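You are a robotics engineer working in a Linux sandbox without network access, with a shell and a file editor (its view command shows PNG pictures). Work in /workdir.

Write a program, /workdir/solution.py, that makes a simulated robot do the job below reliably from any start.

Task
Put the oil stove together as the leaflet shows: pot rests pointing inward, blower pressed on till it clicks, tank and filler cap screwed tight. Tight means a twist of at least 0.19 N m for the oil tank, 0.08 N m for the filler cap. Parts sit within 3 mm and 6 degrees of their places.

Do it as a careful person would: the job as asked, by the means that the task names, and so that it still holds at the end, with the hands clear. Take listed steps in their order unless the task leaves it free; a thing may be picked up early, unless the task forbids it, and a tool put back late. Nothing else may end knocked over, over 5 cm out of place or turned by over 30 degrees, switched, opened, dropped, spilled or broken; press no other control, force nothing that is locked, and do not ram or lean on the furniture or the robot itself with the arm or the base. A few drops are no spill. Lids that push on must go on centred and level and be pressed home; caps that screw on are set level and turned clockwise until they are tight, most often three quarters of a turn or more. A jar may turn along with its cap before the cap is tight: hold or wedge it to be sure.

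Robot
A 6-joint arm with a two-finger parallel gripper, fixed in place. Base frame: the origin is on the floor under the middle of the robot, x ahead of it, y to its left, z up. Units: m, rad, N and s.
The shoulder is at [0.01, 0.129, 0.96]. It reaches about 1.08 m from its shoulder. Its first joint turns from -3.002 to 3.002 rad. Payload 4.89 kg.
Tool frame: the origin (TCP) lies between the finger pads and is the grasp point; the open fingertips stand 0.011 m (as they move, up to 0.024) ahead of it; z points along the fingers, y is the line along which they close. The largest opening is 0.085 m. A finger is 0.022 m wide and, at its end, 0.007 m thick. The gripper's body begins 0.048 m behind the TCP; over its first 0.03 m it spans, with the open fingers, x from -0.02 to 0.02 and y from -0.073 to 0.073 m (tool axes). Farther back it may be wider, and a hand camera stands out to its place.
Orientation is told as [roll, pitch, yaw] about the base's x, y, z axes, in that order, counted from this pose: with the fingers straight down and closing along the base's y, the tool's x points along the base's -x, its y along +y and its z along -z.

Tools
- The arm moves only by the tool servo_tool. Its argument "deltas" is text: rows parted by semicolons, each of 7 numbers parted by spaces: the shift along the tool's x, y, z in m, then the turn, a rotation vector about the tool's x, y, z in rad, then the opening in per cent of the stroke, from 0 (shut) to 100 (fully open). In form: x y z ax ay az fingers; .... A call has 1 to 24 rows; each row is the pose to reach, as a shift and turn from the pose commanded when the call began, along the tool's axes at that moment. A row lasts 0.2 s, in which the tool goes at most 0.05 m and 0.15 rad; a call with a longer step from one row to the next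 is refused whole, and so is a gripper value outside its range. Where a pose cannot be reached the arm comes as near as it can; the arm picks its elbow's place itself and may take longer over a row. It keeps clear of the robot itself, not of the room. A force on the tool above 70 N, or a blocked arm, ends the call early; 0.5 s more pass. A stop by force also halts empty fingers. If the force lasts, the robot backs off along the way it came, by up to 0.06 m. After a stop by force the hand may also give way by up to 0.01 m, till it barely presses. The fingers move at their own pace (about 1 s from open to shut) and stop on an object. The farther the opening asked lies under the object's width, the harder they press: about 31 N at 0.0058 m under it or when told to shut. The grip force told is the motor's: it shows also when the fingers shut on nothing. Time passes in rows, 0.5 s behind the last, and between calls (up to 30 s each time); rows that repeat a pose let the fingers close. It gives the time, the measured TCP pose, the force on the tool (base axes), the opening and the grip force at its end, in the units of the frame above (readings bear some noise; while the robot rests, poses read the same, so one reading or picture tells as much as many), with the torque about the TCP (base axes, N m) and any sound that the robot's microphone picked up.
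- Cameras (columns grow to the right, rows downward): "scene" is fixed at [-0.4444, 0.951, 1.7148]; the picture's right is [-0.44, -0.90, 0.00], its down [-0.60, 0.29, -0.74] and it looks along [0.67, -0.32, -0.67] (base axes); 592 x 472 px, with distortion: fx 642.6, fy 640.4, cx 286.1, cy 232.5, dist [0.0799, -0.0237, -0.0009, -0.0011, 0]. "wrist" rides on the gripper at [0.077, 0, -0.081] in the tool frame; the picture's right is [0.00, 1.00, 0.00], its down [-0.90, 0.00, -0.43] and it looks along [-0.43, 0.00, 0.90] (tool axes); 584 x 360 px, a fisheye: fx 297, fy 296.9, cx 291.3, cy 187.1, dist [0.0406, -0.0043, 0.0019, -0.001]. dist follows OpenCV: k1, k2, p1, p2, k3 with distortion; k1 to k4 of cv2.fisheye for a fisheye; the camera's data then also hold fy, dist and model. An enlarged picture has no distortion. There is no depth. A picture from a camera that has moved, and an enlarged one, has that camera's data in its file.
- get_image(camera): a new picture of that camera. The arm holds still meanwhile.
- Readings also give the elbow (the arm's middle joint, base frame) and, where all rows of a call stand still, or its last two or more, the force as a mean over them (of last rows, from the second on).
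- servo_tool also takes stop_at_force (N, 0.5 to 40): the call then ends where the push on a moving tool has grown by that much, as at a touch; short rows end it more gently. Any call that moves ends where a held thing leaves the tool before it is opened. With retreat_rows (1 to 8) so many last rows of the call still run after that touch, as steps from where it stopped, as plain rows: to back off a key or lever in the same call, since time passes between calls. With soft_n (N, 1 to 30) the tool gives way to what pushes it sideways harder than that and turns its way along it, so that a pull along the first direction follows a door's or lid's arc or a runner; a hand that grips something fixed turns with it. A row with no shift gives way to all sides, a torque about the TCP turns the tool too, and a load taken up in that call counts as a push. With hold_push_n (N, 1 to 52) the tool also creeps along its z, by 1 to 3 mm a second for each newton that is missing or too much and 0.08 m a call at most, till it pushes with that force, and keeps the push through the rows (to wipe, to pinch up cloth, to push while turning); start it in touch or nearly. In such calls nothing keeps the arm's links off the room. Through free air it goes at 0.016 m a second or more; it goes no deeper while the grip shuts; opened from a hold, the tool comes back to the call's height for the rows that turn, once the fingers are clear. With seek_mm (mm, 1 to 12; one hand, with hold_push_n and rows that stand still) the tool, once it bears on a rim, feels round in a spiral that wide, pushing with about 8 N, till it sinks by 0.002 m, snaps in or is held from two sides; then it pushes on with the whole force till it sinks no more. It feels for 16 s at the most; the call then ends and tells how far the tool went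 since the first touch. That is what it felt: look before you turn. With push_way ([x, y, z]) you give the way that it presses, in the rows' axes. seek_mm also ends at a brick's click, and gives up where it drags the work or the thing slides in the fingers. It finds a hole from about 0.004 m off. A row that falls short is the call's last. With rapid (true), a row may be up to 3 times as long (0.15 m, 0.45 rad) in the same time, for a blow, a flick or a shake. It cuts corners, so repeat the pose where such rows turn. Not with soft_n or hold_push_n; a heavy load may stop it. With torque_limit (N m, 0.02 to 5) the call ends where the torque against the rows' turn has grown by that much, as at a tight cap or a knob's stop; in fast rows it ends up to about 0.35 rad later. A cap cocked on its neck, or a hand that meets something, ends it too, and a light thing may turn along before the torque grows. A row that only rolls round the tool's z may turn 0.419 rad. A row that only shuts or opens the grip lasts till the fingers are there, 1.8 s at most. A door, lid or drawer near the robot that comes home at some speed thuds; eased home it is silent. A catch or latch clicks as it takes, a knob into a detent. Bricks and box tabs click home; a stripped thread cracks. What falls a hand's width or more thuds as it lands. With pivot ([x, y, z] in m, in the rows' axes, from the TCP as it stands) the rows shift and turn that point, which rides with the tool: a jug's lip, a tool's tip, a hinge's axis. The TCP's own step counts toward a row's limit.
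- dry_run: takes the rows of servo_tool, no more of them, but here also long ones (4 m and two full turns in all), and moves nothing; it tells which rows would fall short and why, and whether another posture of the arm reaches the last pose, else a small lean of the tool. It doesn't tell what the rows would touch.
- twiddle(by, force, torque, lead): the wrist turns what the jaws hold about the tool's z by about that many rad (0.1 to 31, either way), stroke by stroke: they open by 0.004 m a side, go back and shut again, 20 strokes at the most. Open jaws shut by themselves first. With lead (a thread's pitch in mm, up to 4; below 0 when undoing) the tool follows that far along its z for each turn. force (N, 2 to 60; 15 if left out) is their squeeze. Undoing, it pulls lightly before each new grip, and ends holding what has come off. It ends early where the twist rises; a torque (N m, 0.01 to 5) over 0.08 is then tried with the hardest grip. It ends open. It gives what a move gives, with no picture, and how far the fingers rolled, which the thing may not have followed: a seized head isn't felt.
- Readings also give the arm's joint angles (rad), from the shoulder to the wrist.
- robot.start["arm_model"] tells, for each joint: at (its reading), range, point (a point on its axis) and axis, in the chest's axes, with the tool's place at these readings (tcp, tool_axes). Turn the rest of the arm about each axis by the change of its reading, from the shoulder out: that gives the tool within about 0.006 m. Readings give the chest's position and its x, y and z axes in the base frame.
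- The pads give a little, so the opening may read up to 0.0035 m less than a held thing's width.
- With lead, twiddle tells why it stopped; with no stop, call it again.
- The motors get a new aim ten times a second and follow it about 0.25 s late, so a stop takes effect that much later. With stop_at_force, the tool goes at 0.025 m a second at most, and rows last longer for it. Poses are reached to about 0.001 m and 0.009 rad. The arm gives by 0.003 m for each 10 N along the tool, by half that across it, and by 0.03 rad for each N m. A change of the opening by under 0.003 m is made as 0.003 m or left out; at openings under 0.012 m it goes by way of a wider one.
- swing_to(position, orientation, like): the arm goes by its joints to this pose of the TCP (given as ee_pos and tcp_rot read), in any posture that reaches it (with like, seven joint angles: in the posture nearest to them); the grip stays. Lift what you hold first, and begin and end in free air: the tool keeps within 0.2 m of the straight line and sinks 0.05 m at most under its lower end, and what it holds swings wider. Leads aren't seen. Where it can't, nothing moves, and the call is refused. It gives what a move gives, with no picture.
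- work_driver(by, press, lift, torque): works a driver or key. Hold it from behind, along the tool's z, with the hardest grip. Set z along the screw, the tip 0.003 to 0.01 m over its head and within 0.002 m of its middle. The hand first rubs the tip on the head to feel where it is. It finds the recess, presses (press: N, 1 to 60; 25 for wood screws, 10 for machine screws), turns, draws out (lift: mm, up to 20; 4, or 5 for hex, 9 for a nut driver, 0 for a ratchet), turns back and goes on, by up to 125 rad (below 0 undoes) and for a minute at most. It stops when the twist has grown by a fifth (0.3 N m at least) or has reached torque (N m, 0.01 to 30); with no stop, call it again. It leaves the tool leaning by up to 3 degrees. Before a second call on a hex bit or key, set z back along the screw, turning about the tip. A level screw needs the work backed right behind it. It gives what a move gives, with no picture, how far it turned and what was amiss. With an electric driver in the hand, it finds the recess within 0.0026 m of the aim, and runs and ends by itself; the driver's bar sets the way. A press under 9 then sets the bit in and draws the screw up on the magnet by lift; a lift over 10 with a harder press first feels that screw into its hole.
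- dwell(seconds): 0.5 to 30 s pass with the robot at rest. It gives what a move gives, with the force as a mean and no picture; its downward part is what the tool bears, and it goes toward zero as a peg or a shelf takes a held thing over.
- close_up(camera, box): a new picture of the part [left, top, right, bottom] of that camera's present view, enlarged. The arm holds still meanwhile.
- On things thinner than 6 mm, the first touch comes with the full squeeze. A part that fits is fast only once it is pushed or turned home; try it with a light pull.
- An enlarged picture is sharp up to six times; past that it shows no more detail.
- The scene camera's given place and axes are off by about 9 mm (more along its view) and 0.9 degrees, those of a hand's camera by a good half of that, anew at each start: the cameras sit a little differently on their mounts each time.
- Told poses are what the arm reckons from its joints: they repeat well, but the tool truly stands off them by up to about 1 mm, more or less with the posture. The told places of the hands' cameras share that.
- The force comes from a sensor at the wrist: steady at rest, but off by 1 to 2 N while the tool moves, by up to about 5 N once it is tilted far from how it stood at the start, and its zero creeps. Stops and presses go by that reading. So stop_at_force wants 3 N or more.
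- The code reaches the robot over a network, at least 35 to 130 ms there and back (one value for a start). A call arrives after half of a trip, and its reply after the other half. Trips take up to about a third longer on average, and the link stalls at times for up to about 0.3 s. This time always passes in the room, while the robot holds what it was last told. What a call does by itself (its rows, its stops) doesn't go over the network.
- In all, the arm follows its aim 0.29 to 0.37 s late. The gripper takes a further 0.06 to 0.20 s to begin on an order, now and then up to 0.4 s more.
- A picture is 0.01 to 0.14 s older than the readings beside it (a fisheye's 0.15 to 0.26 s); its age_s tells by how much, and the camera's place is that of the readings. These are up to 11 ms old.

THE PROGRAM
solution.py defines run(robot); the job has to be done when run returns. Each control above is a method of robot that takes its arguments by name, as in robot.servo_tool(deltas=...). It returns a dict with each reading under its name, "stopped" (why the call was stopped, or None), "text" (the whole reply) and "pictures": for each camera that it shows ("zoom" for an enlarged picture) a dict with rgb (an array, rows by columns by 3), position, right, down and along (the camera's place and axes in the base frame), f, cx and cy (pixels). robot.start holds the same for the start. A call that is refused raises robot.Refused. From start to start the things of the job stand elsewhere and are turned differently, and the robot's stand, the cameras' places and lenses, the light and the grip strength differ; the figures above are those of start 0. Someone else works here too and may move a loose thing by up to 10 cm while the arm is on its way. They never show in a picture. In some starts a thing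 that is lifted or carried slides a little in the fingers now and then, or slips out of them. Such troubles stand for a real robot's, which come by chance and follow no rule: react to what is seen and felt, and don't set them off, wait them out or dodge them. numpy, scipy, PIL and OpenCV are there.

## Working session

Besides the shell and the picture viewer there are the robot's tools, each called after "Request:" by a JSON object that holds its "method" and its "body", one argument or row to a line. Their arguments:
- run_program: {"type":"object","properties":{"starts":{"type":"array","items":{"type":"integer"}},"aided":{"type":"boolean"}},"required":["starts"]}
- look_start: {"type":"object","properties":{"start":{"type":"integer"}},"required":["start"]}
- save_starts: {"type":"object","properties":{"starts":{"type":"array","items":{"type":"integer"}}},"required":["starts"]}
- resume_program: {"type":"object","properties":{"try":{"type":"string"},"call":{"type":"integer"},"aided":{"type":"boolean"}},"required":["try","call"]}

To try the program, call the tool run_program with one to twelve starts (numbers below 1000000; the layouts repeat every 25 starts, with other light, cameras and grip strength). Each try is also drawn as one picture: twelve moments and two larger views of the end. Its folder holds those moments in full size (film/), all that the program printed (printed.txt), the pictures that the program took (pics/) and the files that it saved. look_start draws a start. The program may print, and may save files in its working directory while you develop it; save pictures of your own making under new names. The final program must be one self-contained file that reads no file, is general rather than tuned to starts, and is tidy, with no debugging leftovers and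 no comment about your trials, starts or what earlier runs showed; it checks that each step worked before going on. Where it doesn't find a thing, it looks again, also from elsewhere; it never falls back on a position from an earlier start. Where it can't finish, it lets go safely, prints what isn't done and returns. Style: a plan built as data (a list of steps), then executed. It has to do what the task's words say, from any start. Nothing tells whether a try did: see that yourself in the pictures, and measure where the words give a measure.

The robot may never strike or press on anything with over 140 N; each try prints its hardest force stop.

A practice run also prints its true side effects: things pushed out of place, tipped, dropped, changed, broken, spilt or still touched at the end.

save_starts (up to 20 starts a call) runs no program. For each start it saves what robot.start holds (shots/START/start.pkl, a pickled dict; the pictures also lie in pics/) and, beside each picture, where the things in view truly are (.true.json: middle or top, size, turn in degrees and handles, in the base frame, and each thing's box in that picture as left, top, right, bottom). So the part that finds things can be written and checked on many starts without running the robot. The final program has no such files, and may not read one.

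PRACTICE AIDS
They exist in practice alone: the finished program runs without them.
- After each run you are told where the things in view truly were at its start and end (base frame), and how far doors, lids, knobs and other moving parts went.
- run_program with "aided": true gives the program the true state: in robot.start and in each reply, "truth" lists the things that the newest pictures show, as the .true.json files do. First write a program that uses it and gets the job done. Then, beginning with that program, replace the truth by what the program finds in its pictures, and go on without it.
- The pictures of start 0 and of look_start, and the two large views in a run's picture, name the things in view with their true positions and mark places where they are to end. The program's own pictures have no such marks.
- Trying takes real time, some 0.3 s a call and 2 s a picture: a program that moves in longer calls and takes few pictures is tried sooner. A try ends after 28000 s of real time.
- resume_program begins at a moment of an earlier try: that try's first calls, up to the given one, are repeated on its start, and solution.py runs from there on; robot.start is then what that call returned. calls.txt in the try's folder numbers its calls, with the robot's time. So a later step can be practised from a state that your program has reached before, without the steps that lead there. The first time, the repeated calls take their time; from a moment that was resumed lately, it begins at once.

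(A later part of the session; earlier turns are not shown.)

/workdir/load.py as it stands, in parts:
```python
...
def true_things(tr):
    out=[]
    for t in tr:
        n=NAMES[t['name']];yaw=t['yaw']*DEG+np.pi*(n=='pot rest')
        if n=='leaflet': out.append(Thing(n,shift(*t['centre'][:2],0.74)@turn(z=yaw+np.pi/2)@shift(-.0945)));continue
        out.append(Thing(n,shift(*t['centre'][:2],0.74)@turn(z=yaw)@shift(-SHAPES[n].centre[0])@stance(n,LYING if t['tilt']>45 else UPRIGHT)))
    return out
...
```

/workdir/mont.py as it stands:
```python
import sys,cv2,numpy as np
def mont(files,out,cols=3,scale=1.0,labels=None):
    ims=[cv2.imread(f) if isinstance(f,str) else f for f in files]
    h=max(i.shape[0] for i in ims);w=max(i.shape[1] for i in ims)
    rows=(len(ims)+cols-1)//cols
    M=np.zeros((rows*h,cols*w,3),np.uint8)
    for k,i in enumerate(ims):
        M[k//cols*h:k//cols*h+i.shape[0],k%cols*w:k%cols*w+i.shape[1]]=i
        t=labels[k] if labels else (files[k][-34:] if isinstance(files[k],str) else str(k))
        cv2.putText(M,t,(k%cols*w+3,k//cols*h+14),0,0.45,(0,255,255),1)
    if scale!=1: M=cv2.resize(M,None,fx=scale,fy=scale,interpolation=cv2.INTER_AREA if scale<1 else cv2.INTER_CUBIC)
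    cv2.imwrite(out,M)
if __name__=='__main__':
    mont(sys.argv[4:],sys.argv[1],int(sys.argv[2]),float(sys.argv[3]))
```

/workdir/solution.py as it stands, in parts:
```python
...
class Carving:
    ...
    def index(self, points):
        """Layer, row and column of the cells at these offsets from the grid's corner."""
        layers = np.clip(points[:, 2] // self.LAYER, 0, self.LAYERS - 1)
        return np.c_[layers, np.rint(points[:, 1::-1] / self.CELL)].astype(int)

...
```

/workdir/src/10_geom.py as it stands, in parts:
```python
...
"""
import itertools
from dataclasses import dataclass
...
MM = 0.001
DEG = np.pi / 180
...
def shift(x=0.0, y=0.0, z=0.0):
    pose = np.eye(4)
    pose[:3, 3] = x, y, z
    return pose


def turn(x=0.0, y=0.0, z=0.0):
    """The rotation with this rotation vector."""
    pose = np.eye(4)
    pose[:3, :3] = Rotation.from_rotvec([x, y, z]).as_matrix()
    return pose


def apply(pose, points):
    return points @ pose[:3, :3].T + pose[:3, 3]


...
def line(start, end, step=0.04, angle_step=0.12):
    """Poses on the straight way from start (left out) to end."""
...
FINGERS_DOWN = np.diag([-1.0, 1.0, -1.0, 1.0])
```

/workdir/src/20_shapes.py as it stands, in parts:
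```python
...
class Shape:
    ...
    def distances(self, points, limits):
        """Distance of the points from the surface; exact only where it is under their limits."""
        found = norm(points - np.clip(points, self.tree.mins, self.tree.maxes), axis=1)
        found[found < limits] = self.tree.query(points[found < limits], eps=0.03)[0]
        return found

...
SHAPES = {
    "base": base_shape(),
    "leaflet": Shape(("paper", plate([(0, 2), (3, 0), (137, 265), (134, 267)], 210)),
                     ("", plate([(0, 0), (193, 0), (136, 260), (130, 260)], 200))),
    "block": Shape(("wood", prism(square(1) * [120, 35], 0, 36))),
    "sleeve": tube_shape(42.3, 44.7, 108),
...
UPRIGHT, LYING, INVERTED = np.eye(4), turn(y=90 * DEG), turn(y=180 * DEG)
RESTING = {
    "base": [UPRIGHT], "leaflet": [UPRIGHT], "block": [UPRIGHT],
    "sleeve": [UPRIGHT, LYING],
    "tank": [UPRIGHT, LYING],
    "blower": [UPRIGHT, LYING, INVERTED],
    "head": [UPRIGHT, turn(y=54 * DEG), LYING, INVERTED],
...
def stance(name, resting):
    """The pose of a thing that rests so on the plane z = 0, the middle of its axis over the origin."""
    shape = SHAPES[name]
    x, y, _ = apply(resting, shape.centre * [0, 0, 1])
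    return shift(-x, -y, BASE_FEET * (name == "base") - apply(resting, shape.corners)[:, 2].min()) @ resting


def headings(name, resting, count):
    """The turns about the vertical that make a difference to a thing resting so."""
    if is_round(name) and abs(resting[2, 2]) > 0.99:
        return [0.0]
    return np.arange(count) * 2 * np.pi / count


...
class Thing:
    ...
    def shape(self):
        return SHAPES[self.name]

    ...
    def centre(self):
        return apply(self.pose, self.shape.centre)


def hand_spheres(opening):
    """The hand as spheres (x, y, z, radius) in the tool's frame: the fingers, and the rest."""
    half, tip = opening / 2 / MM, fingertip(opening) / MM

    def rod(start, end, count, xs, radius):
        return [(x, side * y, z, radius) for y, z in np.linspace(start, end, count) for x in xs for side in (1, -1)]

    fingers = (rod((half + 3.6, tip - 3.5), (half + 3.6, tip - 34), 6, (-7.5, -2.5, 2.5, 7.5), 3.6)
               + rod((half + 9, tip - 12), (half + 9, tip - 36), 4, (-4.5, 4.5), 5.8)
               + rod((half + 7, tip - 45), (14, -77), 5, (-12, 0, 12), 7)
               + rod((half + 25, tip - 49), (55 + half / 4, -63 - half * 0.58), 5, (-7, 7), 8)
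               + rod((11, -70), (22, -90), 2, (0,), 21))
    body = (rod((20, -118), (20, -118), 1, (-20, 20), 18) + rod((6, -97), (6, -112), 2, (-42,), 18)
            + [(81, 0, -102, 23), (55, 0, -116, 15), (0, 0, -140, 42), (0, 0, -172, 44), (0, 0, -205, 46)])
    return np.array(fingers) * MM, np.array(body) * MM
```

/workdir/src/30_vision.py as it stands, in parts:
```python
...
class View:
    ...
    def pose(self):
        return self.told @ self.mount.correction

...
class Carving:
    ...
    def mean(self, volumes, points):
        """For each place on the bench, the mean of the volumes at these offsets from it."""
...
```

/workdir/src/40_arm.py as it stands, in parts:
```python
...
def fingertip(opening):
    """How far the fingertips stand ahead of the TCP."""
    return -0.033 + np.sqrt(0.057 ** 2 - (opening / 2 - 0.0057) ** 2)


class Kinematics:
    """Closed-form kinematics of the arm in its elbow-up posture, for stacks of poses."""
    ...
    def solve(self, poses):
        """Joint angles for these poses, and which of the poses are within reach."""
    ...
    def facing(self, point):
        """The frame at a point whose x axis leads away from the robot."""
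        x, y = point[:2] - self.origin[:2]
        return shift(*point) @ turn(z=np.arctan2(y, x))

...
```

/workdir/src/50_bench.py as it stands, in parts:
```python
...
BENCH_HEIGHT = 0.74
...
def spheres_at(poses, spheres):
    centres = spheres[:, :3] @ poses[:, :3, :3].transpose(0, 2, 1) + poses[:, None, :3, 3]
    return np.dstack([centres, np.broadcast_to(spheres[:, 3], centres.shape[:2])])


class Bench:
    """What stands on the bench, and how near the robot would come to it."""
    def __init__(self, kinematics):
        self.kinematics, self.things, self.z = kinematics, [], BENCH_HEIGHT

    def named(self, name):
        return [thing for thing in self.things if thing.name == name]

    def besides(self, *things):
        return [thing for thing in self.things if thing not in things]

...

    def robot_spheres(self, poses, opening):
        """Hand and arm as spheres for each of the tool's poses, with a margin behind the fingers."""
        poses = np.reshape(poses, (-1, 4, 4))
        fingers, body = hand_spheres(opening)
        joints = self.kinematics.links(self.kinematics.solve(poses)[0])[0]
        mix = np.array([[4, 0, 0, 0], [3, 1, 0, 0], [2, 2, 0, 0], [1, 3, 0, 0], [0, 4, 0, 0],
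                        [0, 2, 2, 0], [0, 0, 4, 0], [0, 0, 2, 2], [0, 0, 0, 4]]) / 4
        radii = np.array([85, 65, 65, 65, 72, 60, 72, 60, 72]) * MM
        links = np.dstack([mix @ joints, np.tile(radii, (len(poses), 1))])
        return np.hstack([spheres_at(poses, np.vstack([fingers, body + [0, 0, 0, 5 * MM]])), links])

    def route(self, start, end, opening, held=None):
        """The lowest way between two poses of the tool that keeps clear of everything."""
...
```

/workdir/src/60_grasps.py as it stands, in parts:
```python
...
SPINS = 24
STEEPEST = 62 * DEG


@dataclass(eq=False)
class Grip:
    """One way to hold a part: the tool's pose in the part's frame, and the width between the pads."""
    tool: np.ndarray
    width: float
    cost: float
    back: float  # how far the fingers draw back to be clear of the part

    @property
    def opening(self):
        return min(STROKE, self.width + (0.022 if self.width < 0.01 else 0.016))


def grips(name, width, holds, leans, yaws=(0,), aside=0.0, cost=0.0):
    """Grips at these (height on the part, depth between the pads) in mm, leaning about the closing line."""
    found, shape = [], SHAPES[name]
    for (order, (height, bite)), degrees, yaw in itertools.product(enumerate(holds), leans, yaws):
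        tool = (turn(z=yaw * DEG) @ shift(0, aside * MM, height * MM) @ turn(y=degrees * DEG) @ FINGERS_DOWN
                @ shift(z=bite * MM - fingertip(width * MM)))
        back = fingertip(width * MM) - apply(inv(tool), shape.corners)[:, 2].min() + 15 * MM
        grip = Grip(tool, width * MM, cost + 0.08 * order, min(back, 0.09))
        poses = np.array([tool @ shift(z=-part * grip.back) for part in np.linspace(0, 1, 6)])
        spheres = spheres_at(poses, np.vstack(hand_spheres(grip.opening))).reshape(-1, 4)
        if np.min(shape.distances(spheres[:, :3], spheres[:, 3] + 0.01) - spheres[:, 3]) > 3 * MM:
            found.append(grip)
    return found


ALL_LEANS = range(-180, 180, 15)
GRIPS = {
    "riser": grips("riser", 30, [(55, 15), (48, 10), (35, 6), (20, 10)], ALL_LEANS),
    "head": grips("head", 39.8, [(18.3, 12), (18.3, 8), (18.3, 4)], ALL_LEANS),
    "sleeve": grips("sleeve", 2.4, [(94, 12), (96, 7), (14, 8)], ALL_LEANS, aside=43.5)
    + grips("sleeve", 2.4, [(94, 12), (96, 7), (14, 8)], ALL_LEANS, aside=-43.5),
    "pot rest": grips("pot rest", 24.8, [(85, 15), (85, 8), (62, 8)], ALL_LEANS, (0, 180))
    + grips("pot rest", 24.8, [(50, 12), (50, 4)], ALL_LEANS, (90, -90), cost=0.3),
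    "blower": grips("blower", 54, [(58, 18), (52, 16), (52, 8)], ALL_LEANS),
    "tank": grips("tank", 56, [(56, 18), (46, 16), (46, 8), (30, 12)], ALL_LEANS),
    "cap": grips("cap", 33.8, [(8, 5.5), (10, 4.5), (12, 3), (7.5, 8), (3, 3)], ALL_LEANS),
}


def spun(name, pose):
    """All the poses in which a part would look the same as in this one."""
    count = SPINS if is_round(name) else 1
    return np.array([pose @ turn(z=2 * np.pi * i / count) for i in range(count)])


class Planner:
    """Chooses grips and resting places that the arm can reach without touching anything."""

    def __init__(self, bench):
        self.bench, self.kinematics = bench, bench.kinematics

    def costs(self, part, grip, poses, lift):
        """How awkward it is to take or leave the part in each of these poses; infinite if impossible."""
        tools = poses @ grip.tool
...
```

```bash
cd /workdir; export OMP_NUM_THREADS=1
python - <<'E'
p='src/60_grasps.py';s=open(p).read()
a=s.index('class Planner')
s=s[:a]+'''@dataclass
class Move:
    """Taking a part, as it lies in the source pose, with this grip and leaving it in the goal pose."""
    cost: float
    grip: Grip
    source: np.ndarray
    goal: np.ndarray
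    final: bool


class Planner:
    """Chooses grips and resting places that the arm can reach without touching anything."""

    def __init__(self, bench):
        self.bench, self.kinematics = bench, bench.kinematics

    def costs(self, part, grip, poses, lift):
        """How awkward it is to take or leave the part in each of these poses; infinite if impossible."""
        tools = poses @ grip.tool
        tilts = np.arccos(np.clip(-tools[:, 2, 2], -1, 1))
        costs, usable = np.full(len(tools), np.inf), np.flatnonzero(tilts < STEEPEST)
        if not len(usable):
            return costs
        tools = tools[usable]
        farther = tools.copy()
        farther[:, :2, 3] *= 1.005
        stages = np.array([tools, tools @ shift(z=-grip.back / 3), tools @ shift(z=-grip.back),
                           shift(z=lift) @ tools, farther])
        angles, within = self.kinematics.solve(stages)
        angles = angles.reshape(5, -1, 6)
        within = within.reshape(5, -1).all(axis=0) & (np.ptp(angles, axis=0).max(axis=1) < 1)
        if within.any():
            spheres = [self.bench.robot_spheres(stages[stage, within], opening) for stage, opening in (
                (0, grip.opening), (1, grip.opening), (2, grip.opening), (0, grip.width), (3, grip.width))]
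            room = self.bench.room(np.hstack(spheres), self.bench.besides(part))
            cost = tilts[usable[within]] + 0.05 * abs(angles[0, within, 5]) + 0.6 * np.exp(-abs(room) / (4 * MM))
            costs[usable[within]] = np.where(room > 2 * MM, cost, np.inf)
        return costs

    def takes(self, part, pose):
        """For each grip that can take the part from this pose: its cost, and the pose as it meets it."""
        poses, found = spun(part.name, pose), {}
        for grip in GRIPS[part.name]:
            costs = self.costs(part, grip, poses, LIFT) + grip.cost
            if np.isfinite(costs.min()):
                found[grip] = costs.min(), poses[np.argmin(costs)]
        return found

    def best_move(self, part, takes, goals, lift, final):
        moves = []
        for grip, (cost, source) in takes.items():
            costs = self.costs(part, grip, goals, lift)
            if np.isfinite(costs.min()):
                moves.append(Move(cost + (1 + final) * costs.min(), grip, source, goals[np.argmin(costs)], final))
        return min(moves, key=lambda move: move.cost, default=None)

    def stroke(self, part, grip, seat, lift):
        """The longest clockwise turn that a grip can give a part on its seat: first pose, angle, cost."""
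        poses = spun(part.name, seat)[::-1]
        costs = self.costs(part, grip, poses, lift)
        runs = [np.argmin(np.r_[np.roll(np.isfinite(costs), -first), False]) for first in range(SPINS)]
        first, count = np.argmax(runs), max(runs)
        if count < 4:
            return seat, 0.0, np.inf
        return poses[first], (count - 1) * 2 * np.pi / SPINS, np.roll(costs, -first)[:count].mean() + 3 / count

    def seating(self, part, takes, seats, step):
        """The best move that brings the part straight to one of its seats, if there is one."""
        lift = step.entry + HOVER
        if not step.twist:
            return self.best_move(part, takes, np.vstack([spun(part.name, seat) for seat in seats]), lift, True)
        moves = []
        for grip, (cost, source) in takes.items():
            if -grip.tool[2, 2] > np.cos(35 * DEG):
                goal, angle, turning = self.stroke(part, grip, seats[0], lift)
                moves += [Move(cost + 2 * turning, grip, source, goal, True)] * (angle > 0)
        return min(moves, key=lambda move: move.cost, default=None)

    def next_move(self, part, seats, step, pose=None, rests=range(4)):
        """The first move of the shortest way to a seat, with as few rests on the bench as may be."""
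        takes = self.takes(part, part.pose if pose is None else pose)
        for count in rests if takes else ():
            if count == 0 and (move := self.seating(part, takes, seats, step)):
                return move
            for resting in RESTING[part.name][:3 if count > 1 else count]:
                for spot in self.bench.free_spots(part)[:4 if count < 3 else 1]:
                    goals = np.vstack([spun(part.name, spot @ turn(z=yaw) @ stance(part.name, resting))
                                       for yaw in headings(part.name, resting, 12)])
                    move = self.best_move(part, takes, goals, LIFT, False)
                    if move and self.next_move(part, seats, step, move.goal, [count - 1]):
                        return move
        return None
'''
s=s.replace("STEEPEST = 62 * DEG\n","STEEPEST = 62 * DEG\nLIFT = 25 * MM\nHOVER = 6 * MM\n")
open(p,'w').write(s)
p='src/50_bench.py';s=open(p).read()
s=s.replace("self.kinematics, self.things, self.z = kinematics, [], BENCH_HEIGHT","self.kinematics, self.things, self.z = kinematics, [], BENCH_HEIGHT\n        self.inner = np.zeros((0, 2))  # places well inside the bench's edges")
s=s.replace('''    def robot_spheres(self''','''    def free_spots(self, part):
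        """Places to set a part down, well apart from each other; roomy, handy and near ones first."""
        spots = np.c_[self.inner, np.full(len(self.inner), self.z)]
        room = np.full(len(spots), 0.13)
        for thing, height in itertools.product(self.besides(part), (0.02, 0.08)):
            room = np.minimum(room, thing.shape.distances(apply(inv(thing.pose), spots + [0, 0, height]), 0.13))
        reach = norm(spots[:, :2] - self.kinematics.origin[:2], axis=1)
        costs = norm(spots - part.centre, axis=1) - 4 * room + 5 * np.maximum(abs(reach - 0.62) - 0.13, 0)
        chosen = []
        for spot in spots[[index for index in np.argsort(costs) if room[index] > 0.065]]:
            if all(norm(spot - other) > 0.09 for other in chosen):
                chosen.append(spot)
        return [shift(*spot) for spot in chosen]

    def robot_spheres(self''')
open(p,'w').write(s)
E
cat > src/70_plan.py <<'E'


# ---------------------------------------------------------------------------------------- plan

@dataclass(eq=False)
class Step:
    title: str
    part: str
    onto: str           # the thing that carries the part
    seats: list         # the poses in which the part may end, in that thing's frame
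    entry: float        # how far above its seat the part first meets it
    press: float = 0.0  # the push that clicks it home
    twist: float = 0.0  # the twist that counts as tight


SOCKETS = [turn(z=quarter * 90 * DEG) @ shift(-84 * MM, 0, 53.3 * MM) for quarter in range(4)]

PLAN = [
    Step("air riser onto the peg", "riser", "base", [shift(z=30 * MM)], 20 * MM),
    Step("burner head into the riser", "head", "riser", [shift(z=56.3 * MM)], 13.7 * MM),
    Step("flame sleeve into the bowl", "sleeve", "base", [shift(z=30 * MM)], 40 * MM),
    *[Step(f"pot rest {number} into a socket, fin inward", "pot rest", "base", SOCKETS, 31.7 * MM)
      for number in (1, 2, 3, 4)],
    Step("blower pressed onto the spigot", "blower", "base", [shift(-165 * MM, 0, 29 * MM)], 21 * MM, press=35),
    Step("oil tank screwed onto the valve", "tank", "base", [shift(165 * MM, 0, 93 * MM)], 8 * MM, twist=0.19),
    Step("filler cap screwed onto the tank", "cap", "tank", [shift(z=82 * MM)], 12 * MM, twist=0.08),
]
E
cat > tp.py <<'E'
from load import *
import json,sys
for s in list(range(25))[int(sys.argv[1])::2]:
    S=pickle.load(open(f'shots/{s}/start.pkl','rb'));k=Kinematics(S);B=Bench(k);P=Planner(B)
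    tr={}
    for f in glob.glob(f'shots/{s}/**/*.true.json',recursive=True):
        t=json.load(open(f));t=t if isinstance(t,list) else t['things']
        for x in t: tr[(x['name'],tuple(x['centre']))]=x
    B.things=true_things(tr.values());base=B.named('base')[0]
    xy=np.array([t.centre[:2] for t in B.things]);h=cv2.convexHull(xy.astype(np.float32))
    B.inner=np.array([p for p in itertools.product(np.arange(-1,1,.02),repeat=2) if cv2.pointPolygonTest(h,p,False)>0])
    out=[];t0=time.time();free=list(SOCKETS);tool=shift(*S['ee_pos'])@FINGERS_DOWN
    for st in PLAN:
        c=[t for t in B.named(st.part) if t.seat is None]
        if not c: out.append('none');continue
        part=max(c,key=lambda t:norm(t.centre[:2]));car=B.named(st.onto)[0];txt=''
        for i in range(4):
            seats=[car.pose@x for x in (free if st.part=='pot rest' else st.seats)]
            m=P.next_move(part,seats,st)
            if not m: txt+='FAIL';break
            tl=lambda p:int(round(np.arccos(np.clip(-(p@m.grip.tool)[2,2],-1,1))/DEG))
            txt+='%d>%d%s'%(tl(m.source),tl(m.goal),'' if m.final else ',')
            if m.final and st.twist: txt+='(%d)'%(P.stroke(part,m.grip,seats[0],.014)[1]/DEG)
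            try:
                a=m.source@m.grip.tool;b=m.goal@m.grip.tool
                B.route(tool,a@shift(z=-m.grip.back),m.grip.opening)
                part.pose=shift(z=LIFT)@m.source
                w=B.route(shift(z=LIFT)@a,shift(z=st.entry+HOVER if m.final else LIFT)@b,m.grip.width,part);tool=b@shift(z=-m.grip.back)
            except Setback as e: txt+='NOWAY'
            part.pose=m.goal
            if m.final:
                part.seat=1
                if st.part=='pot rest': free=[x for x in free if norm((car.pose@x-m.goal)[:3,3])>.01]
                break
        out.append(txt)
    print(s,' | '.join(out),'%.0fs'%(time.time()-t0),flush=True)
E
timeout 560 python tp.py 0 > o1.txt & timeout 560 python tp.py 1 > o2.txt; wait; sort -n o1.txt o2.txt
```

```text
Traceback (most recent call last):
  File "/workdir/tp.py", line 19, in <module>
    m=P.next_move(part,seats,st)
  File "/workdir/src/60_grasps.py", line 148, in next_move
    if move and self.next_move(part, seats, step, move.goal, [count - 1]):
                ~~~~~~~~~~~~~~^^^^^^^^^^^^^^^^^^^^^^^^^^^^^^^^^^^^^^^^^^^
  File "/workdir/src/60_grasps.py", line 141, in next_move
    if count == 0 and (move := self.seating(part, takes, seats, step)):
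                               ~~~~~~~~~~~~^^^^^^^^^^^^^^^^^^^^^^^^^^
  File "/workdir/src/60_grasps.py", line 134, in seating
    moves += [Move(cost + 2 * turning, grip, source, goal, True)] * (angle > 0)
             ~~~~~~~~~~~~~~~~~~~~~~~~~~~~~~~~~~~~~~~~~~~~~~~~~~~~~^~~~~~~~~~~~~
TypeError: can't multiply sequence by non-int of type 'numpy.bool'
Traceback (most recent call last):
  File "/workdir/tp.py", line 19, in <module>
    m=P.next_move(part,seats,st)
  File "/workdir/src/60_grasps.py", line 148, in next_move
    if move and self.next_move(part, seats, step, move.goal, [count - 1]):
                ~~~~~~~~~~~~~~^^^^^^^^^^^^^^^^^^^^^^^^^^^^^^^^^^^^^^^^^^^
  File "/workdir/src/60_grasps.py", line 141, in next_move
    if count == 0 and (move := self.seating(part, takes, seats, step)):
                               ~~~~~~~~~~~~^^^^^^^^^^^^^^^^^^^^^^^^^^
  File "/workdir/src/60_grasps.py", line 134, in seating
    moves += [Move(cost + 2 * turning, grip, source, goal, True)] * (angle > 0)
             ~~~~~~~~~~~~~~~~~~~~~~~~~~~~~~~~~~~~~~~~~~~~~~~~~~~~~^~~~~~~~~~~~~
TypeError: can't multiply sequence by non-int of type 'numpy.bool'
```

```bash
cd /workdir; export OMP_NUM_THREADS=1
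python - <<'E'
p='src/60_grasps.py';s=open(p).read()
s=s.replace("""                moves += [Move(cost + 2 * turning, grip, source, goal, True)] * (angle > 0)
""","""                if angle:
                    moves.append(Move(cost + 2 * turning, grip, source, goal, True))
""")
open(p,'w').write(s)
E
timeout 560 python tp.py 0 > o1.txt & timeout 560 python tp.py 1 > o2.txt; wait; sort -n o1.txt o2.txt
```

```text
0 0>0 | 0>0 | 30>30 | 0>0 | 0>0 | 0>0 | 0>0 | 45>45 | 33>60,0>0(315) | 0>0(315) 14s
1 0>0 | 0>0 | 30>30 | FAIL | FAIL | FAIL | FAIL | 0>0,45>45 | 45>45,0>0(315) | 0>0(315) 18s
2 0>0 | 0>0 | 0>0 | 30>30 | 0>0 | 0>0 | 0>0 | 60>30 | 15>15,30>60,0>0(315) | 0>0(315) 15s
3 0>0 | 0>0 | 0>0 | 15>15 | 0>0 | 0>0 | 0>0 | 60>30 | 60>30(270) | 0>0(315) 10s
4 15>15 | 0>0 | 0>0 | 15>15 | 0>0 | 0>0 | 0>0 | 33>60 | 60>30(285) | 0>0(315) 9s
5 0>0 | 0>0 | 0>0 | 15>15 | 0>0 | 0>0 | 0>0 | 33>60 | 30>60,0>0(315) | 0>0(315) 13s
6 0>0 | 15>15 | 0>0 | 15>15 | 0>0 | 0>0 | 0>0 | 33>60 | 61>30(119) | 0>0(315) 13s
7 15>15 | 0>0 | 15>15 | 0>0 | 0>0 | 0>0 | 0>0 | 33>60 | 41>60,0>0(315) | 0>0(315) 12s
8 0>0 | 0>0 | 0>0 | 0>0 | 0>0 | 0>0 | 0>0 | 30>60,15>15 | 47>45,0>0(315) | 15>15(315) 13s
9 0>0 | 0>0 | 0>0 | 0>0 | 0>0 | 0>0 | 0>0 | 60>30 | 60>30(300) | 15>15(315) 12s
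10 0>0 | 0>0 | 0>0 | 0>0 | 0>0 | 0>0 | 0>0 | 33>60 | 60>30(300) | 0>0(315) 13s
11 0>0 | 0>0 | 0>0 | FAIL | FAIL | FAIL | FAIL | 45>45 | 45>45,0>0(315) | 0>0(315) 12s
13 0>0 | 0>0 | 30>30 | 0>0 | 0>0 | 0>0 | 0>0 | 15>0,45>45 | 45>45,0>0(315) | 0>0(315) 24s
15 30>30 | 0>0 | 15>15 | FAIL | FAIL | FAIL | FAIL | 60>30 | 45>45,0>0(315) | 0>0(315) 9s
17 15>15 | 0>0 | 0>0 | 0>0 | 0>0 | 0>0 | 60>30 | 45>45 | 60>30(300) | 0>0(300) 10s
19 0>0 | 0>0 | 0>0 | 30>30 | 0>0 | 0>0 | 0>0 | 60>30 | 33>60,15>15(165) | 15>15(165) 13s
21 0>0 | 15>15 | 0>0 | 15>15 | 0>0 | 0>0 | 0>0 | 33>60 | 45>45,0>0(315) | 0>0(315) 15s
23 0>0 | 0>0 | 0>0 | 30>30 | 0>0 | 0>0 | 0>0 | 45>45 | 60>30(255) | 0>0(315) 8s
```

```bash
cd /workdir; export OMP_NUM_THREADS=1
cat > t2.py <<'E'
from load import *
import json,sys
for s,n in [(1,'pot rest'),(11,'pot rest'),(15,'pot rest'),(17,'pot rest'),(12,'tank')]:
    S=pickle.load(open(f'shots/{s}/start.pkl','rb'));k=Kinematics(S);B=Bench(k);P=Planner(B)
    tr={}
    for f in glob.glob(f'shots/{s}/**/*.true.json',recursive=True):
        t=json.load(open(f));t=t if isinstance(t,list) else t['things']
        for x in t: tr[(x['name'],tuple(x['centre']))]=x
    B.things=true_things(tr.values())
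    for part in sorted(B.named(n),key=lambda t:-norm(t.centre[:2]))[:(4 if s==17 else 2)]:
        F=k.facing(part.pose[:3,3]);L=inv(F)@part.pose
        ok=[]
        for g in GRIPS[n]:
            T=spun(n,part.pose)@g.tool;w=k.solve(T)[1]&(-T[:,2,2]>np.cos(75*DEG))
            for t in T[w]: ok.append((int(np.arccos(-t[2,2])/DEG),round(float(B.room(B.robot_spheres(t,g.opening),B.besides(part))[0]*1000),1)))
        print(s,'r=%.3f'%norm(part.pose[:2,3]-k.origin[:2]),'dir',int(np.arctan2(L[1,0 if n!='tank' else 2],L[0,0 if n!='tank' else 2])/DEG),len(P.takes(part,part.pose)),sorted(ok,key=lambda x:-x[1])[:6])
E
python t2.py
```

```text
1 r=1.038 dir -90 0 [(45, -7.1), (45, -12.8), (59, -55.3), (59, -61.7)]
1 r=0.915 dir -76 22 [(45, 25.0), (29, 25.0), (15, 25.0), (0, 25.0), (0, 25.0), (15, 25.0)]
11 r=1.079 dir -147 0 []/workdir/t2.py:15: RuntimeWarning: invalid value encountered in arccos
  for t in T[w]: ok.append((int(np.arccos(-t[2,2])/DEG),round(float(B.room(B.robot_spheres(t,g.opening),B.besides(part))[0]*1000),1)))
Traceback (most recent call last):
  File "/workdir/t2.py", line 15, in <module>
    for t in T[w]: ok.append((int(np.arccos(-t[2,2])/DEG),round(float(B.room(B.robot_spheres(t,g.opening),B.besides(part))[0]*1000),1)))
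                              ~~~^^^^^^^^^^^^^^^^^^^^^^^^
ValueError: cannot convert float NaN to integer
```

```bash
cd /workdir; export OMP_NUM_THREADS=1
sed -i 's/np.arccos(-t\[2,2\])/np.arccos(min(1,-t[2,2]))/' t2.py; python t2.py; python - <<'E'
from load import *
S=pickle.load(open('shots/11/start.pkl','rb'));k=Kinematics(S);print(k.upper,k.fore,k.wrist,k.hand,k.wrist_aside,k.range)
for z in (0.77,0.82):
  for side in (0,-15,15,-30,30):
    row=[]
    for t in (30,40,45,50,55,60,65,70,80):
        rs=np.arange(.9,1.2,.002);T=np.array([shift(*k.origin[:2])@shift(r,0,z)@turn(z=side*DEG)@turn(y=-t*DEG)@FINGERS_DOWN for r in rs]);w=k.solve(T)[1];row.append(rs[w].max() if w.any() else 0)
    print(z,side,np.round(row,3))
mont([f'shots/{s}/pics/000_scene.png' for s in (1,11,15,12)],'v/a.png',2,1)
E
```

```text
1 r=1.038 dir -90 0 [(45, -7.1), (45, -12.8), (59, -55.3), (59, -61.7)]
1 r=0.915 dir -76 22 [(45, 25.0), (29, 25.0), (15, 25.0), (0, 25.0), (0, 25.0), (15, 25.0)]
11 r=1.079 dir -147 0 []
11 r=0.809 dir -96 52 [(59, 25.0), (45, 25.0), (45, 25.0), (29, 25.0), (29, 25.0), (14, 25.0)]
15 r=0.964 dir -98 0 [(45, -15.9), (45, -20.1), (59, -55.7), (59, -56.5)]
15 r=0.867 dir -50 26 [(29, 25.0), (15, 25.0), (15, 25.0), (0, 25.0), (0, 25.0), (15, 25.0)]
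17 r=0.863 dir 8 31 [(45, 25.0), (29, 25.0), (15, 25.0), (0, 25.0), (0, 25.0), (15, 25.0)]
17 r=0.872 dir -160 32 [(45, 25.0), (29, 25.0), (14, 25.0), (0, 25.0), (0, 25.0), (14, 25.0)]
17 r=0.665 dir -12 35 [(59, 25.0), (45, 25.0), (30, 25.0), (15, 25.0), (0, 25.0), (15, 25.0)]
17 r=0.505 dir -49 34 [(0, 25.0), (14, 25.0), (29, 25.0), (44, 25.0), (29, 25.0), (14, 25.0)]
12 r=1.037 dir 41 0 [(41, -9.9), (41, -9.9), (52, -33.3), (52, -33.3), (52, -39.8), (52, -39.8)]
0.4250224150443728 0.39203381226916895 0.09998049809837918 0.24209999999999998 0.13399432 [[-2.8871  2.8871]
 [-1.5781  1.8748]
 [ 0.1149  2.7823]
 [-1.0719  4.6848]
 [-2.8871  2.8871]
 [-2.85    2.85  ]]
0.77 0 [1.032 1.054 1.062 1.068 1.07  1.07  1.068 1.062 1.044]
0.77 -15 [1.028 1.048 1.056 1.06  1.062 1.062 1.058 1.052 1.034]
0.77 15 [1.03  1.052 1.06  1.064 1.066 1.066 1.062 1.056 1.036]
0.77 -30 [1.016 1.034 1.04  1.042 1.042 1.04  1.036 1.028 1.006]
0.77 30 [1.02  1.04  1.046 1.05  1.052 1.05  1.046 1.038 1.012]
0.82 0 [1.032 1.058 1.066 1.072 1.076 1.078 1.078 1.074 1.058]
0.82 -15 [1.028 1.05  1.06  1.066 1.068 1.07  1.068 1.064 1.048]
0.82 15 [1.03  1.054 1.062 1.07  1.072 1.074 1.072 1.068 1.05 ]
0.82 -30 [1.016 1.036 1.042 1.048 1.05  1.048 1.046 1.04  1.02 ]
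0.82 30 [1.018 1.042 1.05  1.056 1.058 1.058 1.054 1.048 1.026]
```

View /workdir/v/a.png

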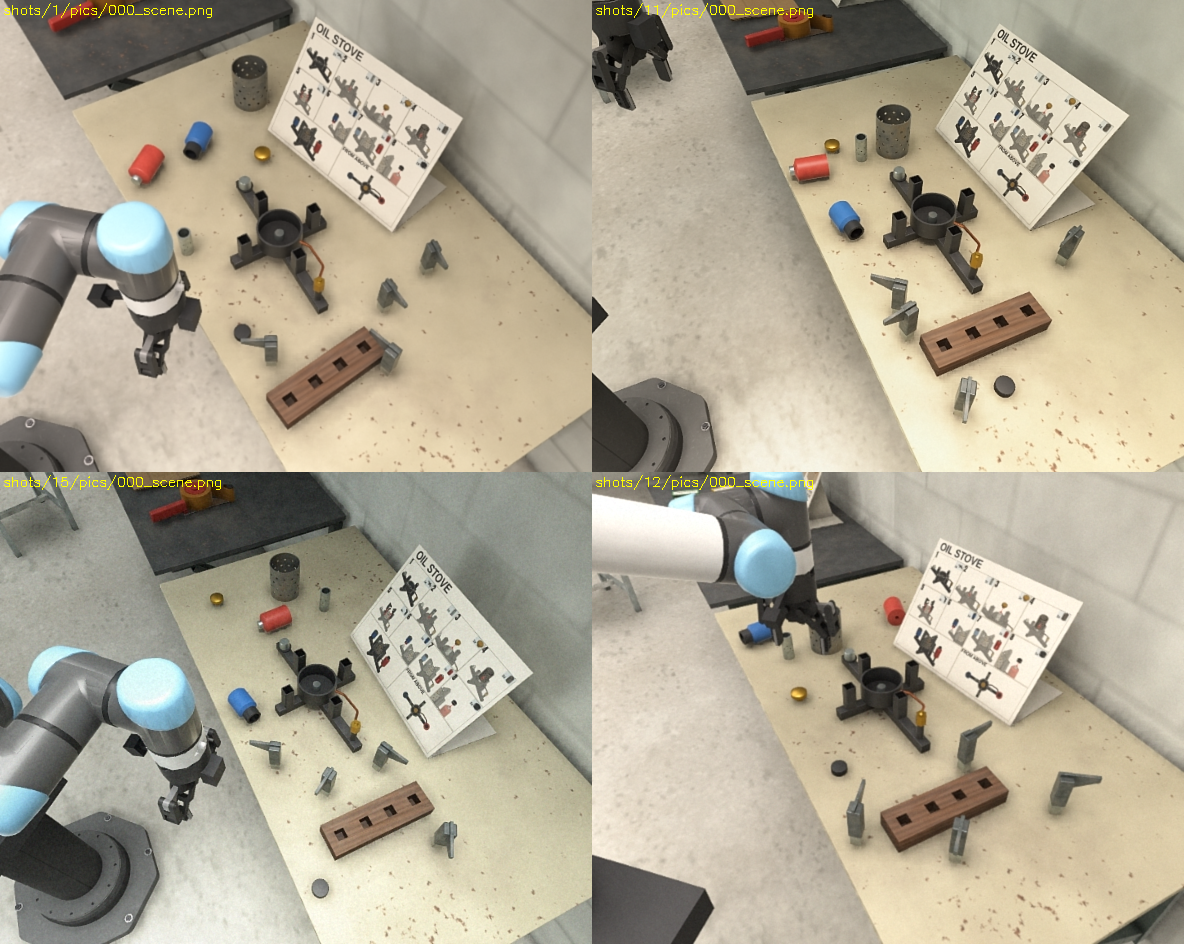

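```bash
cd /workdir; export OMP_NUM_THREADS=1
python - <<'E'
p='src/60_grasps.py';s=open(p).read()
a=s.index('def grips(');b=s.index('def spun(')
s=s[:a]+'''def grips(name, width, holds, places=(np.eye(4),), cost=0.0):
    """Grips at these (height on the part, depth between the pads), at all leans about the closing line."""
    found, shape, width = [], SHAPES[name], width * MM
    for (order, (height, bite)), place, degrees in itertools.product(enumerate(holds), places, range(-180, 180, 15)):
        tool = (place @ shift(z=height * MM) @ turn(y=degrees * DEG) @ FINGERS_DOWN
                @ shift(z=bite * MM - fingertip(width)))
        back = fingertip(width) - apply(inv(tool), shape.corners)[:, 2].min() + 15 * MM
        grip = Grip(tool, width, cost + 0.08 * order, np.clip(back, 0.04, 0.09))
        poses = np.array([tool @ shift(z=-part * grip.back) for part in np.linspace(0, 1, 6)])
        spheres = spheres_at(poses, np.vstack(hand_spheres(grip.opening))).reshape(-1, 4)
        if np.min(shape.distances(spheres[:, :3], spheres[:, 3] + 0.01) - spheres[:, 3]) > 3 * MM:
            found.append(grip)
    return found


BOTH_WAYS = (np.eye(4), turn(z=np.pi))
GRIPS = {
    "riser": grips("riser", 30, [(55, 15), (48, 10), (35, 6), (15, 8)]),
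    "head": grips("head", 39.8, [(18.3, 12), (18.3, 8), (18.3, 4)]),
    "sleeve": grips("sleeve", 2.4, [(94, 12), (96, 7), (14, 8)], [way @ shift(y=43.5 * MM) for way in BOTH_WAYS]),
    "pot rest": (grips("pot rest", 24.8, [(85, 15), (85, 8), (62, 6)], BOTH_WAYS)
                 + grips("pot rest", 24.8, [(50, 12), (50, 4)], [turn(z=90 * DEG) @ way for way in BOTH_WAYS], 0.4)
                 + grips("pot rest", 5.8, [(100, 12), (100, 6)], [shift(38 * MM) @ way for way in BOTH_WAYS], 0.8)),
    "blower": grips("blower", 54, [(58, 18), (52, 16), (52, 8), (72, 7), (40, 7)]),
    "tank": grips("tank", 56, [(56, 18), (46, 16), (46, 8), (64, 7), (28, 7), (12, 6)]),
    "cap": grips("cap", 33.8, [(8, 5.5), (10, 4.5), (12, 3), (7.5, 8), (3, 3)]),
}


'''+s[b:]
open(p,'w').write(s)
p='tp.py';s=open(p).read()
s=s.replace("for s in list(range(25))[int(sys.argv[1])::2]:","for s in map(int,sys.argv[1:]):").replace("part=max(c,","part=min(c,")
open(p,'w').write(s)
E
timeout 300 python tp.py 1 11 15 17 14 16 > o1.txt & timeout 300 python tp.py 18 20 22 24 12 > o2.txt; wait; sort -n o1.txt o2.txt
```

```text
1 0>0 | 0>0 | 30>30 | 0>0 | 0>0 | 15>15 | FAIL | 0>0,45>45 | 45>45,0>0(315) | 0>0(315) 34s
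11 0>0 | 0>0 | 0>0 | 0>0 | 0>0 | 0>0 | 45>45,15>15 | 45>45 | 45>45,0>0(315) | 0>0(315) 16s
14 15>15 | 0>0 | 0>0 | 0>0 | 0>0 | 0>0 | 15>15 | 60>30 | 60>30(195) | 0>0(315) 11s
15 30>30 | 0>0 | 15>15 | 0>0 | 0>0 | 0>0 | 45>45,0>0 | 60>30 | 45>45,0>0(315) | 0>0(315) 12s
16 0>0 | 0>0 | 0>0 | 0>0 | 0>0 | 0>0 | FAIL | 60>30 | 61>30(300) | 0>0(315) 12s
17 15>15 | 0>0 | 0>0 | 60>30 | 0>0 | 0>0 | 0>0 | 45>45 | 60>30(300) | 0>0(300) 8s
18 0>0 | 0>0 | 0>0 | 0>0 | 0>0 | 0>0 | 0>0 | 33>60 | 61>30(135) | 15>15(75) 13s
20 0>0 | 0>0 | 0>0 | 0>0 | 0>0 | 0>0 | 0>0 | 47>45 | 61>30(239) | 0>0(315) 13s
22 15>15 | 0>0 | 30>30 | 0>0 | 0>0 | 15>15 | 0>0 | 47>45 | 45>45,0>0(315) | 0>0(315) 14s
24 0>0 | 0>0 | 0>0 | 0>0 | 0>0 | 0>0 | 0>0 | 61>30 | 60>30(195) | 0>0(315) 14s
```

```bash
cd /workdir; export OMP_NUM_THREADS=1
cat > t2.py <<'E'
from load import *
import json,sys
for s,n in [(1,'pot rest'),(16,'pot rest'),(12,'tank')]:
    S=pickle.load(open(f'shots/{s}/start.pkl','rb'));k=Kinematics(S);B=Bench(k);P=Planner(B)
    tr={}
    for f in glob.glob(f'shots/{s}/**/*.true.json',recursive=True):
        t=json.load(open(f));t=t if isinstance(t,list) else t['things']
        for x in t: tr[(x['name'],tuple(x['centre']))]=x
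    B.things=true_things(tr.values())
    part=sorted(B.named(n),key=lambda t:-norm(t.centre[:2]))[0]
    B.things=[t for t in B.things if t.name in('base','block') or t is part]
    F=k.facing(part.pose[:3,3]);L=inv(F)@part.pose
    ok=[]
    for g in GRIPS[n]:
        T=spun(n,part.pose)@g.tool;w=k.solve(T)[1]&(-T[:,2,2]>np.cos(65*DEG))
        for t in T[w]:
            sp=B.robot_spheres(t,g.opening)[0];r=B.room(sp[:,None],B.besides(part))
            ok.append((int(np.arccos(min(1,-t[2,2]))/DEG),round(float(r.min()*1000),1),int(r.argmin()),round(g.cost,2),bool(k.solve(t@shift(z=-g.back))[1][0]),bool(k.solve(shift(z=LIFT)@t)[1][0]),bool(k.solve(shift(*t[:2,3]*.005)@t)[1][0])))
    print(s,'r=%.3f'%norm(part.pose[:2,3]-k.origin[:2]),'dir',int(np.arctan2(L[1,0 if n!='tank' else 2],L[0,0 if n!='tank' else 2])/DEG),len(P.takes(part,part.pose)),sorted(ok,key=lambda x:-x[1])[:8])
E
python t2.py
```

```text
1 r=1.038 dir -90 0 [(45, -7.1, 137, 0.48, True, True, True), (45, -12.8, 137, 0.4, True, True, True), (59, -55.3, 137, 0.48, True, True, True), (59, -61.7, 137, 0.4, True, True, True)]
16 r=0.939 dir -102 0 [(29, 25.0, 0, 0.0, False, False, False), (45, 25.0, 0, 0.0, False, True, True), (45, 25.0, 0, 0.0, False, True, True), (29, 25.0, 0, 0.0, False, False, False), (29, 25.0, 0, 0.08, False, False, False), (45, 25.0, 0, 0.08, False, True, True), (59, 25.0, 0, 0.08, False, True, True), (59, 25.0, 0, 0.08, False, True, True)]
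12 r=1.037 dir 41 2 [(41, 2.6, 135, 0.32, True, True, True), (41, 2.6, 135, 0.32, True, True, True), (41, 1.4, 135, 0.4, True, True, True), (41, 1.4, 135, 0.4, True, True, True), (46, -8.0, 135, 0.4, True, True, True), (46, -8.0, 135, 0.4, True, True, True), (46, -18.5, 135, 0.4, True, True, True), (46, -18.5, 135, 0.4, True, True, True)]
```

```bash
cd /workdir; export OMP_NUM_THREADS=1
python - <<'E'
p='src/60_grasps.py';s=open(p).read()
s=s.replace("range(-180, 180, 15)","range(-180, 180, 10)").replace("[(50, 12), (50, 4)]","[(52, 12), (54, 4)]")
open(p,'w').write(s)
p='src/50_bench.py';s=open(p).read()
s=s.replace("""[0, 2, 2, 0], [0, 0, 4, 0], [0, 0, 2, 2], [0, 0, 0, 4]]) / 4
        radii = np.array([85, 65, 65, 65, 72, 60, 72, 60, 72]) * MM""","""[0, 2, 2, 0], [0, 0, 4.5, -0.5], [0, 0, 2, 2], [0, 0, 0, 4]]) / 4
        radii = np.array([85, 60, 60, 60, 70, 52, 58, 52, 68]) * MM""")
open(p,'w').write(s)
E
timeout 200 python tp.py 1 16 11 > o1.txt & timeout -s INT 60 python tp.py 12 2>&1 | tail -20; wait; sort -n o1.txt
```

```text
    if move and self.next_move(part, seats, step, move.goal, [count - 1]):
                ~~~~~~~~~~~~~~^^^^^^^^^^^^^^^^^^^^^^^^^^^^^^^^^^^^^^^^^^^
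  File "/workdir/src/60_grasps.py", line 140, in next_move
    takes = self.takes(part, part.pose if pose is None else pose)
  File "/workdir/src/60_grasps.py", line 102, in takes
    costs = self.costs(part, grip, poses, LIFT) + grip.cost
            ~~~~~~~~~~^^^^^^^^^^^^^^^^^^^^^^^^^
  File "/workdir/src/60_grasps.py", line 93, in costs
    room = self.bench.room(np.hstack(spheres), self.bench.besides(part))
  File "/workdir/src/50_bench.py", line 34, in room
    room = np.minimum(room, thing.shape.distances(local, radii + AMPLE_ROOM))
                            ~~~~~~~~~~~~~~~~~~~~~^^^^^^^^^^^^^^^^^^^^^^^^^^^
  File "/workdir/src/20_shapes.py", line 98, in distances
    found[found < limits] = self.tree.query(points[found < limits], eps=0.03)[0]
                            ~~~~~~~~~~~~~~~^^^^^^^^^^^^^^^^^^^^^^^^^^^^^^^^^^
  File "scipy/spatial/_ckdtree.pyx", line 829, in scipy.spatial._ckdtree.cKDTree.query
    def _reshape_dispatcher(a, /, shape=None, order=None, *, newshape=None,
    
KeyboardInterrupt
1 0>0 | 0>0 | 30>30 | 0>0 | 0>0 | 10>10 | 40>40,0>0 | 0>0,40>50 | 40>50,0>0(315) | 0>0(315) 53s
11 0>0 | 0>0 | 0>0 | 0>0 | 0>0 | 0>0 | 50>50,10>10 | 50>40 | 40>50,0>0(315) | 0>0(315) 22s
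16 0>0 | 0>0 | 0>0 | 0>0 | 0>0 | 0>0 | 40>40,0>0 | 60>30 | 61>30(119) | 0>0(315) 27s
```

```bash
cd /workdir; export OMP_NUM_THREADS=1
python - <<'E'
p='src/60_grasps.py';s=open(p).read()
a=s.index('    def next_move(')
s=s[:a]+'''    def resting_places(self, part, upright):
        """Sets of poses in which to set a part down: upright, or lying with its top rather towards the robot."""
        spots = self.bench.free_spots(part)
        if upright:
            for spot in spots[:4]:
                yield np.vstack([spun(part.name, spot @ turn(z=yaw) @ stance(part.name, UPRIGHT))
                                 for yaw in headings(part.name, UPRIGHT, 12)])
            return
        lying = [resting for resting in RESTING[part.name] if abs(resting[2, 2]) < 0.9][:2]
        for spot, degrees, resting in itertools.product(spots[:3], (180, 125, -125, 80, -80), lying):
            yaw = degrees * DEG - np.arctan2(resting[1, 2], resting[0, 2])
            yield spun(part.name, self.kinematics.facing(spot[:3, 3]) @ turn(z=yaw) @ stance(part.name, resting))

    def next_move(self, part, seats, step, pose=None, rests=(0, 1, 2)):
        """The first move of the shortest way to a seat, with one of these numbers of rests on the bench."""
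        takes = self.takes(part, part.pose if pose is None else pose)
        for count in rests if takes else ():
            if count == 0 and (move := self.seating(part, takes, seats, step)):
                return move
            for goals in self.resting_places(part, count == 1) if count else ():
                move = self.best_move(part, takes, goals, LIFT, False)
                if move and self.next_move(part, seats, step, move.goal, (0,) if count == 1 else (1,)):
                    return move
        return None
'''
open(p,'w').write(s)
p='src/20_shapes.py';s=open(p).read()
s=s.replace("def hand_spheres(opening):","@functools.cache\ndef hand_spheres(opening):")
open(p,'w').write(s)
p='src/10_geom.py';s=open(p).read()
s=s.replace("import itertools","import functools\nimport itertools")
open(p,'w').write(s)
E
timeout -s INT 200 python tp.py 12 2>&1 | tail -3
```

```text
    def _reshape_dispatcher(a, /, shape=None, order=None, *, newshape=None,
    
KeyboardInterrupt
```

```bash
cd /workdir; export OMP_NUM_THREADS=1
cat > t2.py <<'E'
from load import *
import json,sys
s=12
S=pickle.load(open(f'shots/{s}/start.pkl','rb'));k=Kinematics(S);B=Bench(k);P=Planner(B)
tr={}
for f in glob.glob(f'shots/{s}/**/*.true.json',recursive=True):
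    t=json.load(open(f));t=t if isinstance(t,list) else t['things']
    for x in t: tr[(x['name'],tuple(x['centre']))]=x
print(list(tr))
B.things=true_things(tr.values());base=B.named('base')[0]
xy=np.array([t.centre[:2] for t in B.things]);h=cv2.convexHull(xy.astype(np.float32))
B.inner=np.array([p for p in itertools.product(np.arange(-1,1,.02),repeat=2) if cv2.pointPolygonTest(h,p,False)>0])
for st in PLAN:
    part=min(B.named(st.part),key=lambda t:norm(t.centre[:2]));t0=time.time()
    tk=P.takes(part,part.pose);print(st.part,len(tk),time.time()-t0,P.seating(part,tk,[base.pose@x for x in st.seats],st) is not None)
E
timeout 100 python t2.py
```

```text
[('stove base', (0.72, -0.326, 0.791)), ('air riser', (0.826, -0.032, 0.775)), ('brass burner head', (0.674, -0.132, 0.753)), ('flame sleeve', (0.904, -0.109, 0.794)), ('pot rest', (0.52, -0.753, 0.795)), ('pot rest', (0.34, -0.572, 0.795)), ('pot rest', (0.363, -0.396, 0.795)), ('pot rest', (0.587, -0.566, 0.795)), ('battery blower', (0.869, 0.085, 0.767)), ('oil tank', (1.104, -0.246, 0.768)), ('filler cap', (0.489, -0.306, 0.747)), ('pot rest block', (0.451, -0.535, 0.758))]
riser 49 0.9548819065093994 True
head 35 3.0427606105804443 True
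sleeve 28 0.3700523376464844 True
pot rest 136 0.5020186901092529 True
pot rest 136 0.5039026737213135 True
pot rest 136 0.5052688121795654 True
pot rest 136 0.5071578025817871 True
blower 80 0.6053314208984375 True
tank 6 0.1308155059814453 False
cap 21 2.75545072555542 True
```

```bash
cd /workdir; export OMP_NUM_THREADS=1
sed -e "s/^            m=P.next_move(part,seats,st)/            print(st.part,part.pose[:3,3],part.pose[:3,2],'%.0f'%(time.time()-t0),flush=True);m=P.next_move(part,seats,st)/" tp.py > t2.py; timeout 50 python t2.py 12
```

```text
riser [ 0.826 -0.032  0.74 ] [0. 0. 1.] 0
head [ 0.674 -0.132  0.74 ] [0. 0. 1.] 3
sleeve [ 0.904 -0.109  0.74 ] [0. 0. 1.] 6
pot rest [ 0.3412 -0.3971  0.74  ] [0. 0. 1.] 7
pot rest [ 0.3618 -0.572   0.74  ] [0. 0. 1.] 8
pot rest [ 0.5703 -0.552   0.74  ] [0. 0. 1.] 9
pot rest [ 0.5162 -0.7315  0.74  ] [0. 0. 1.] 9
blower [0.8342 0.1085 0.7671] [ 0.829  -0.5592  0.    ] 10
tank [ 1.0623 -0.2672  0.7681] [0.891 0.454 0.   ] 10
cap [ 0.489 -0.306  0.74 ] [0. 0. 1.] 11
```

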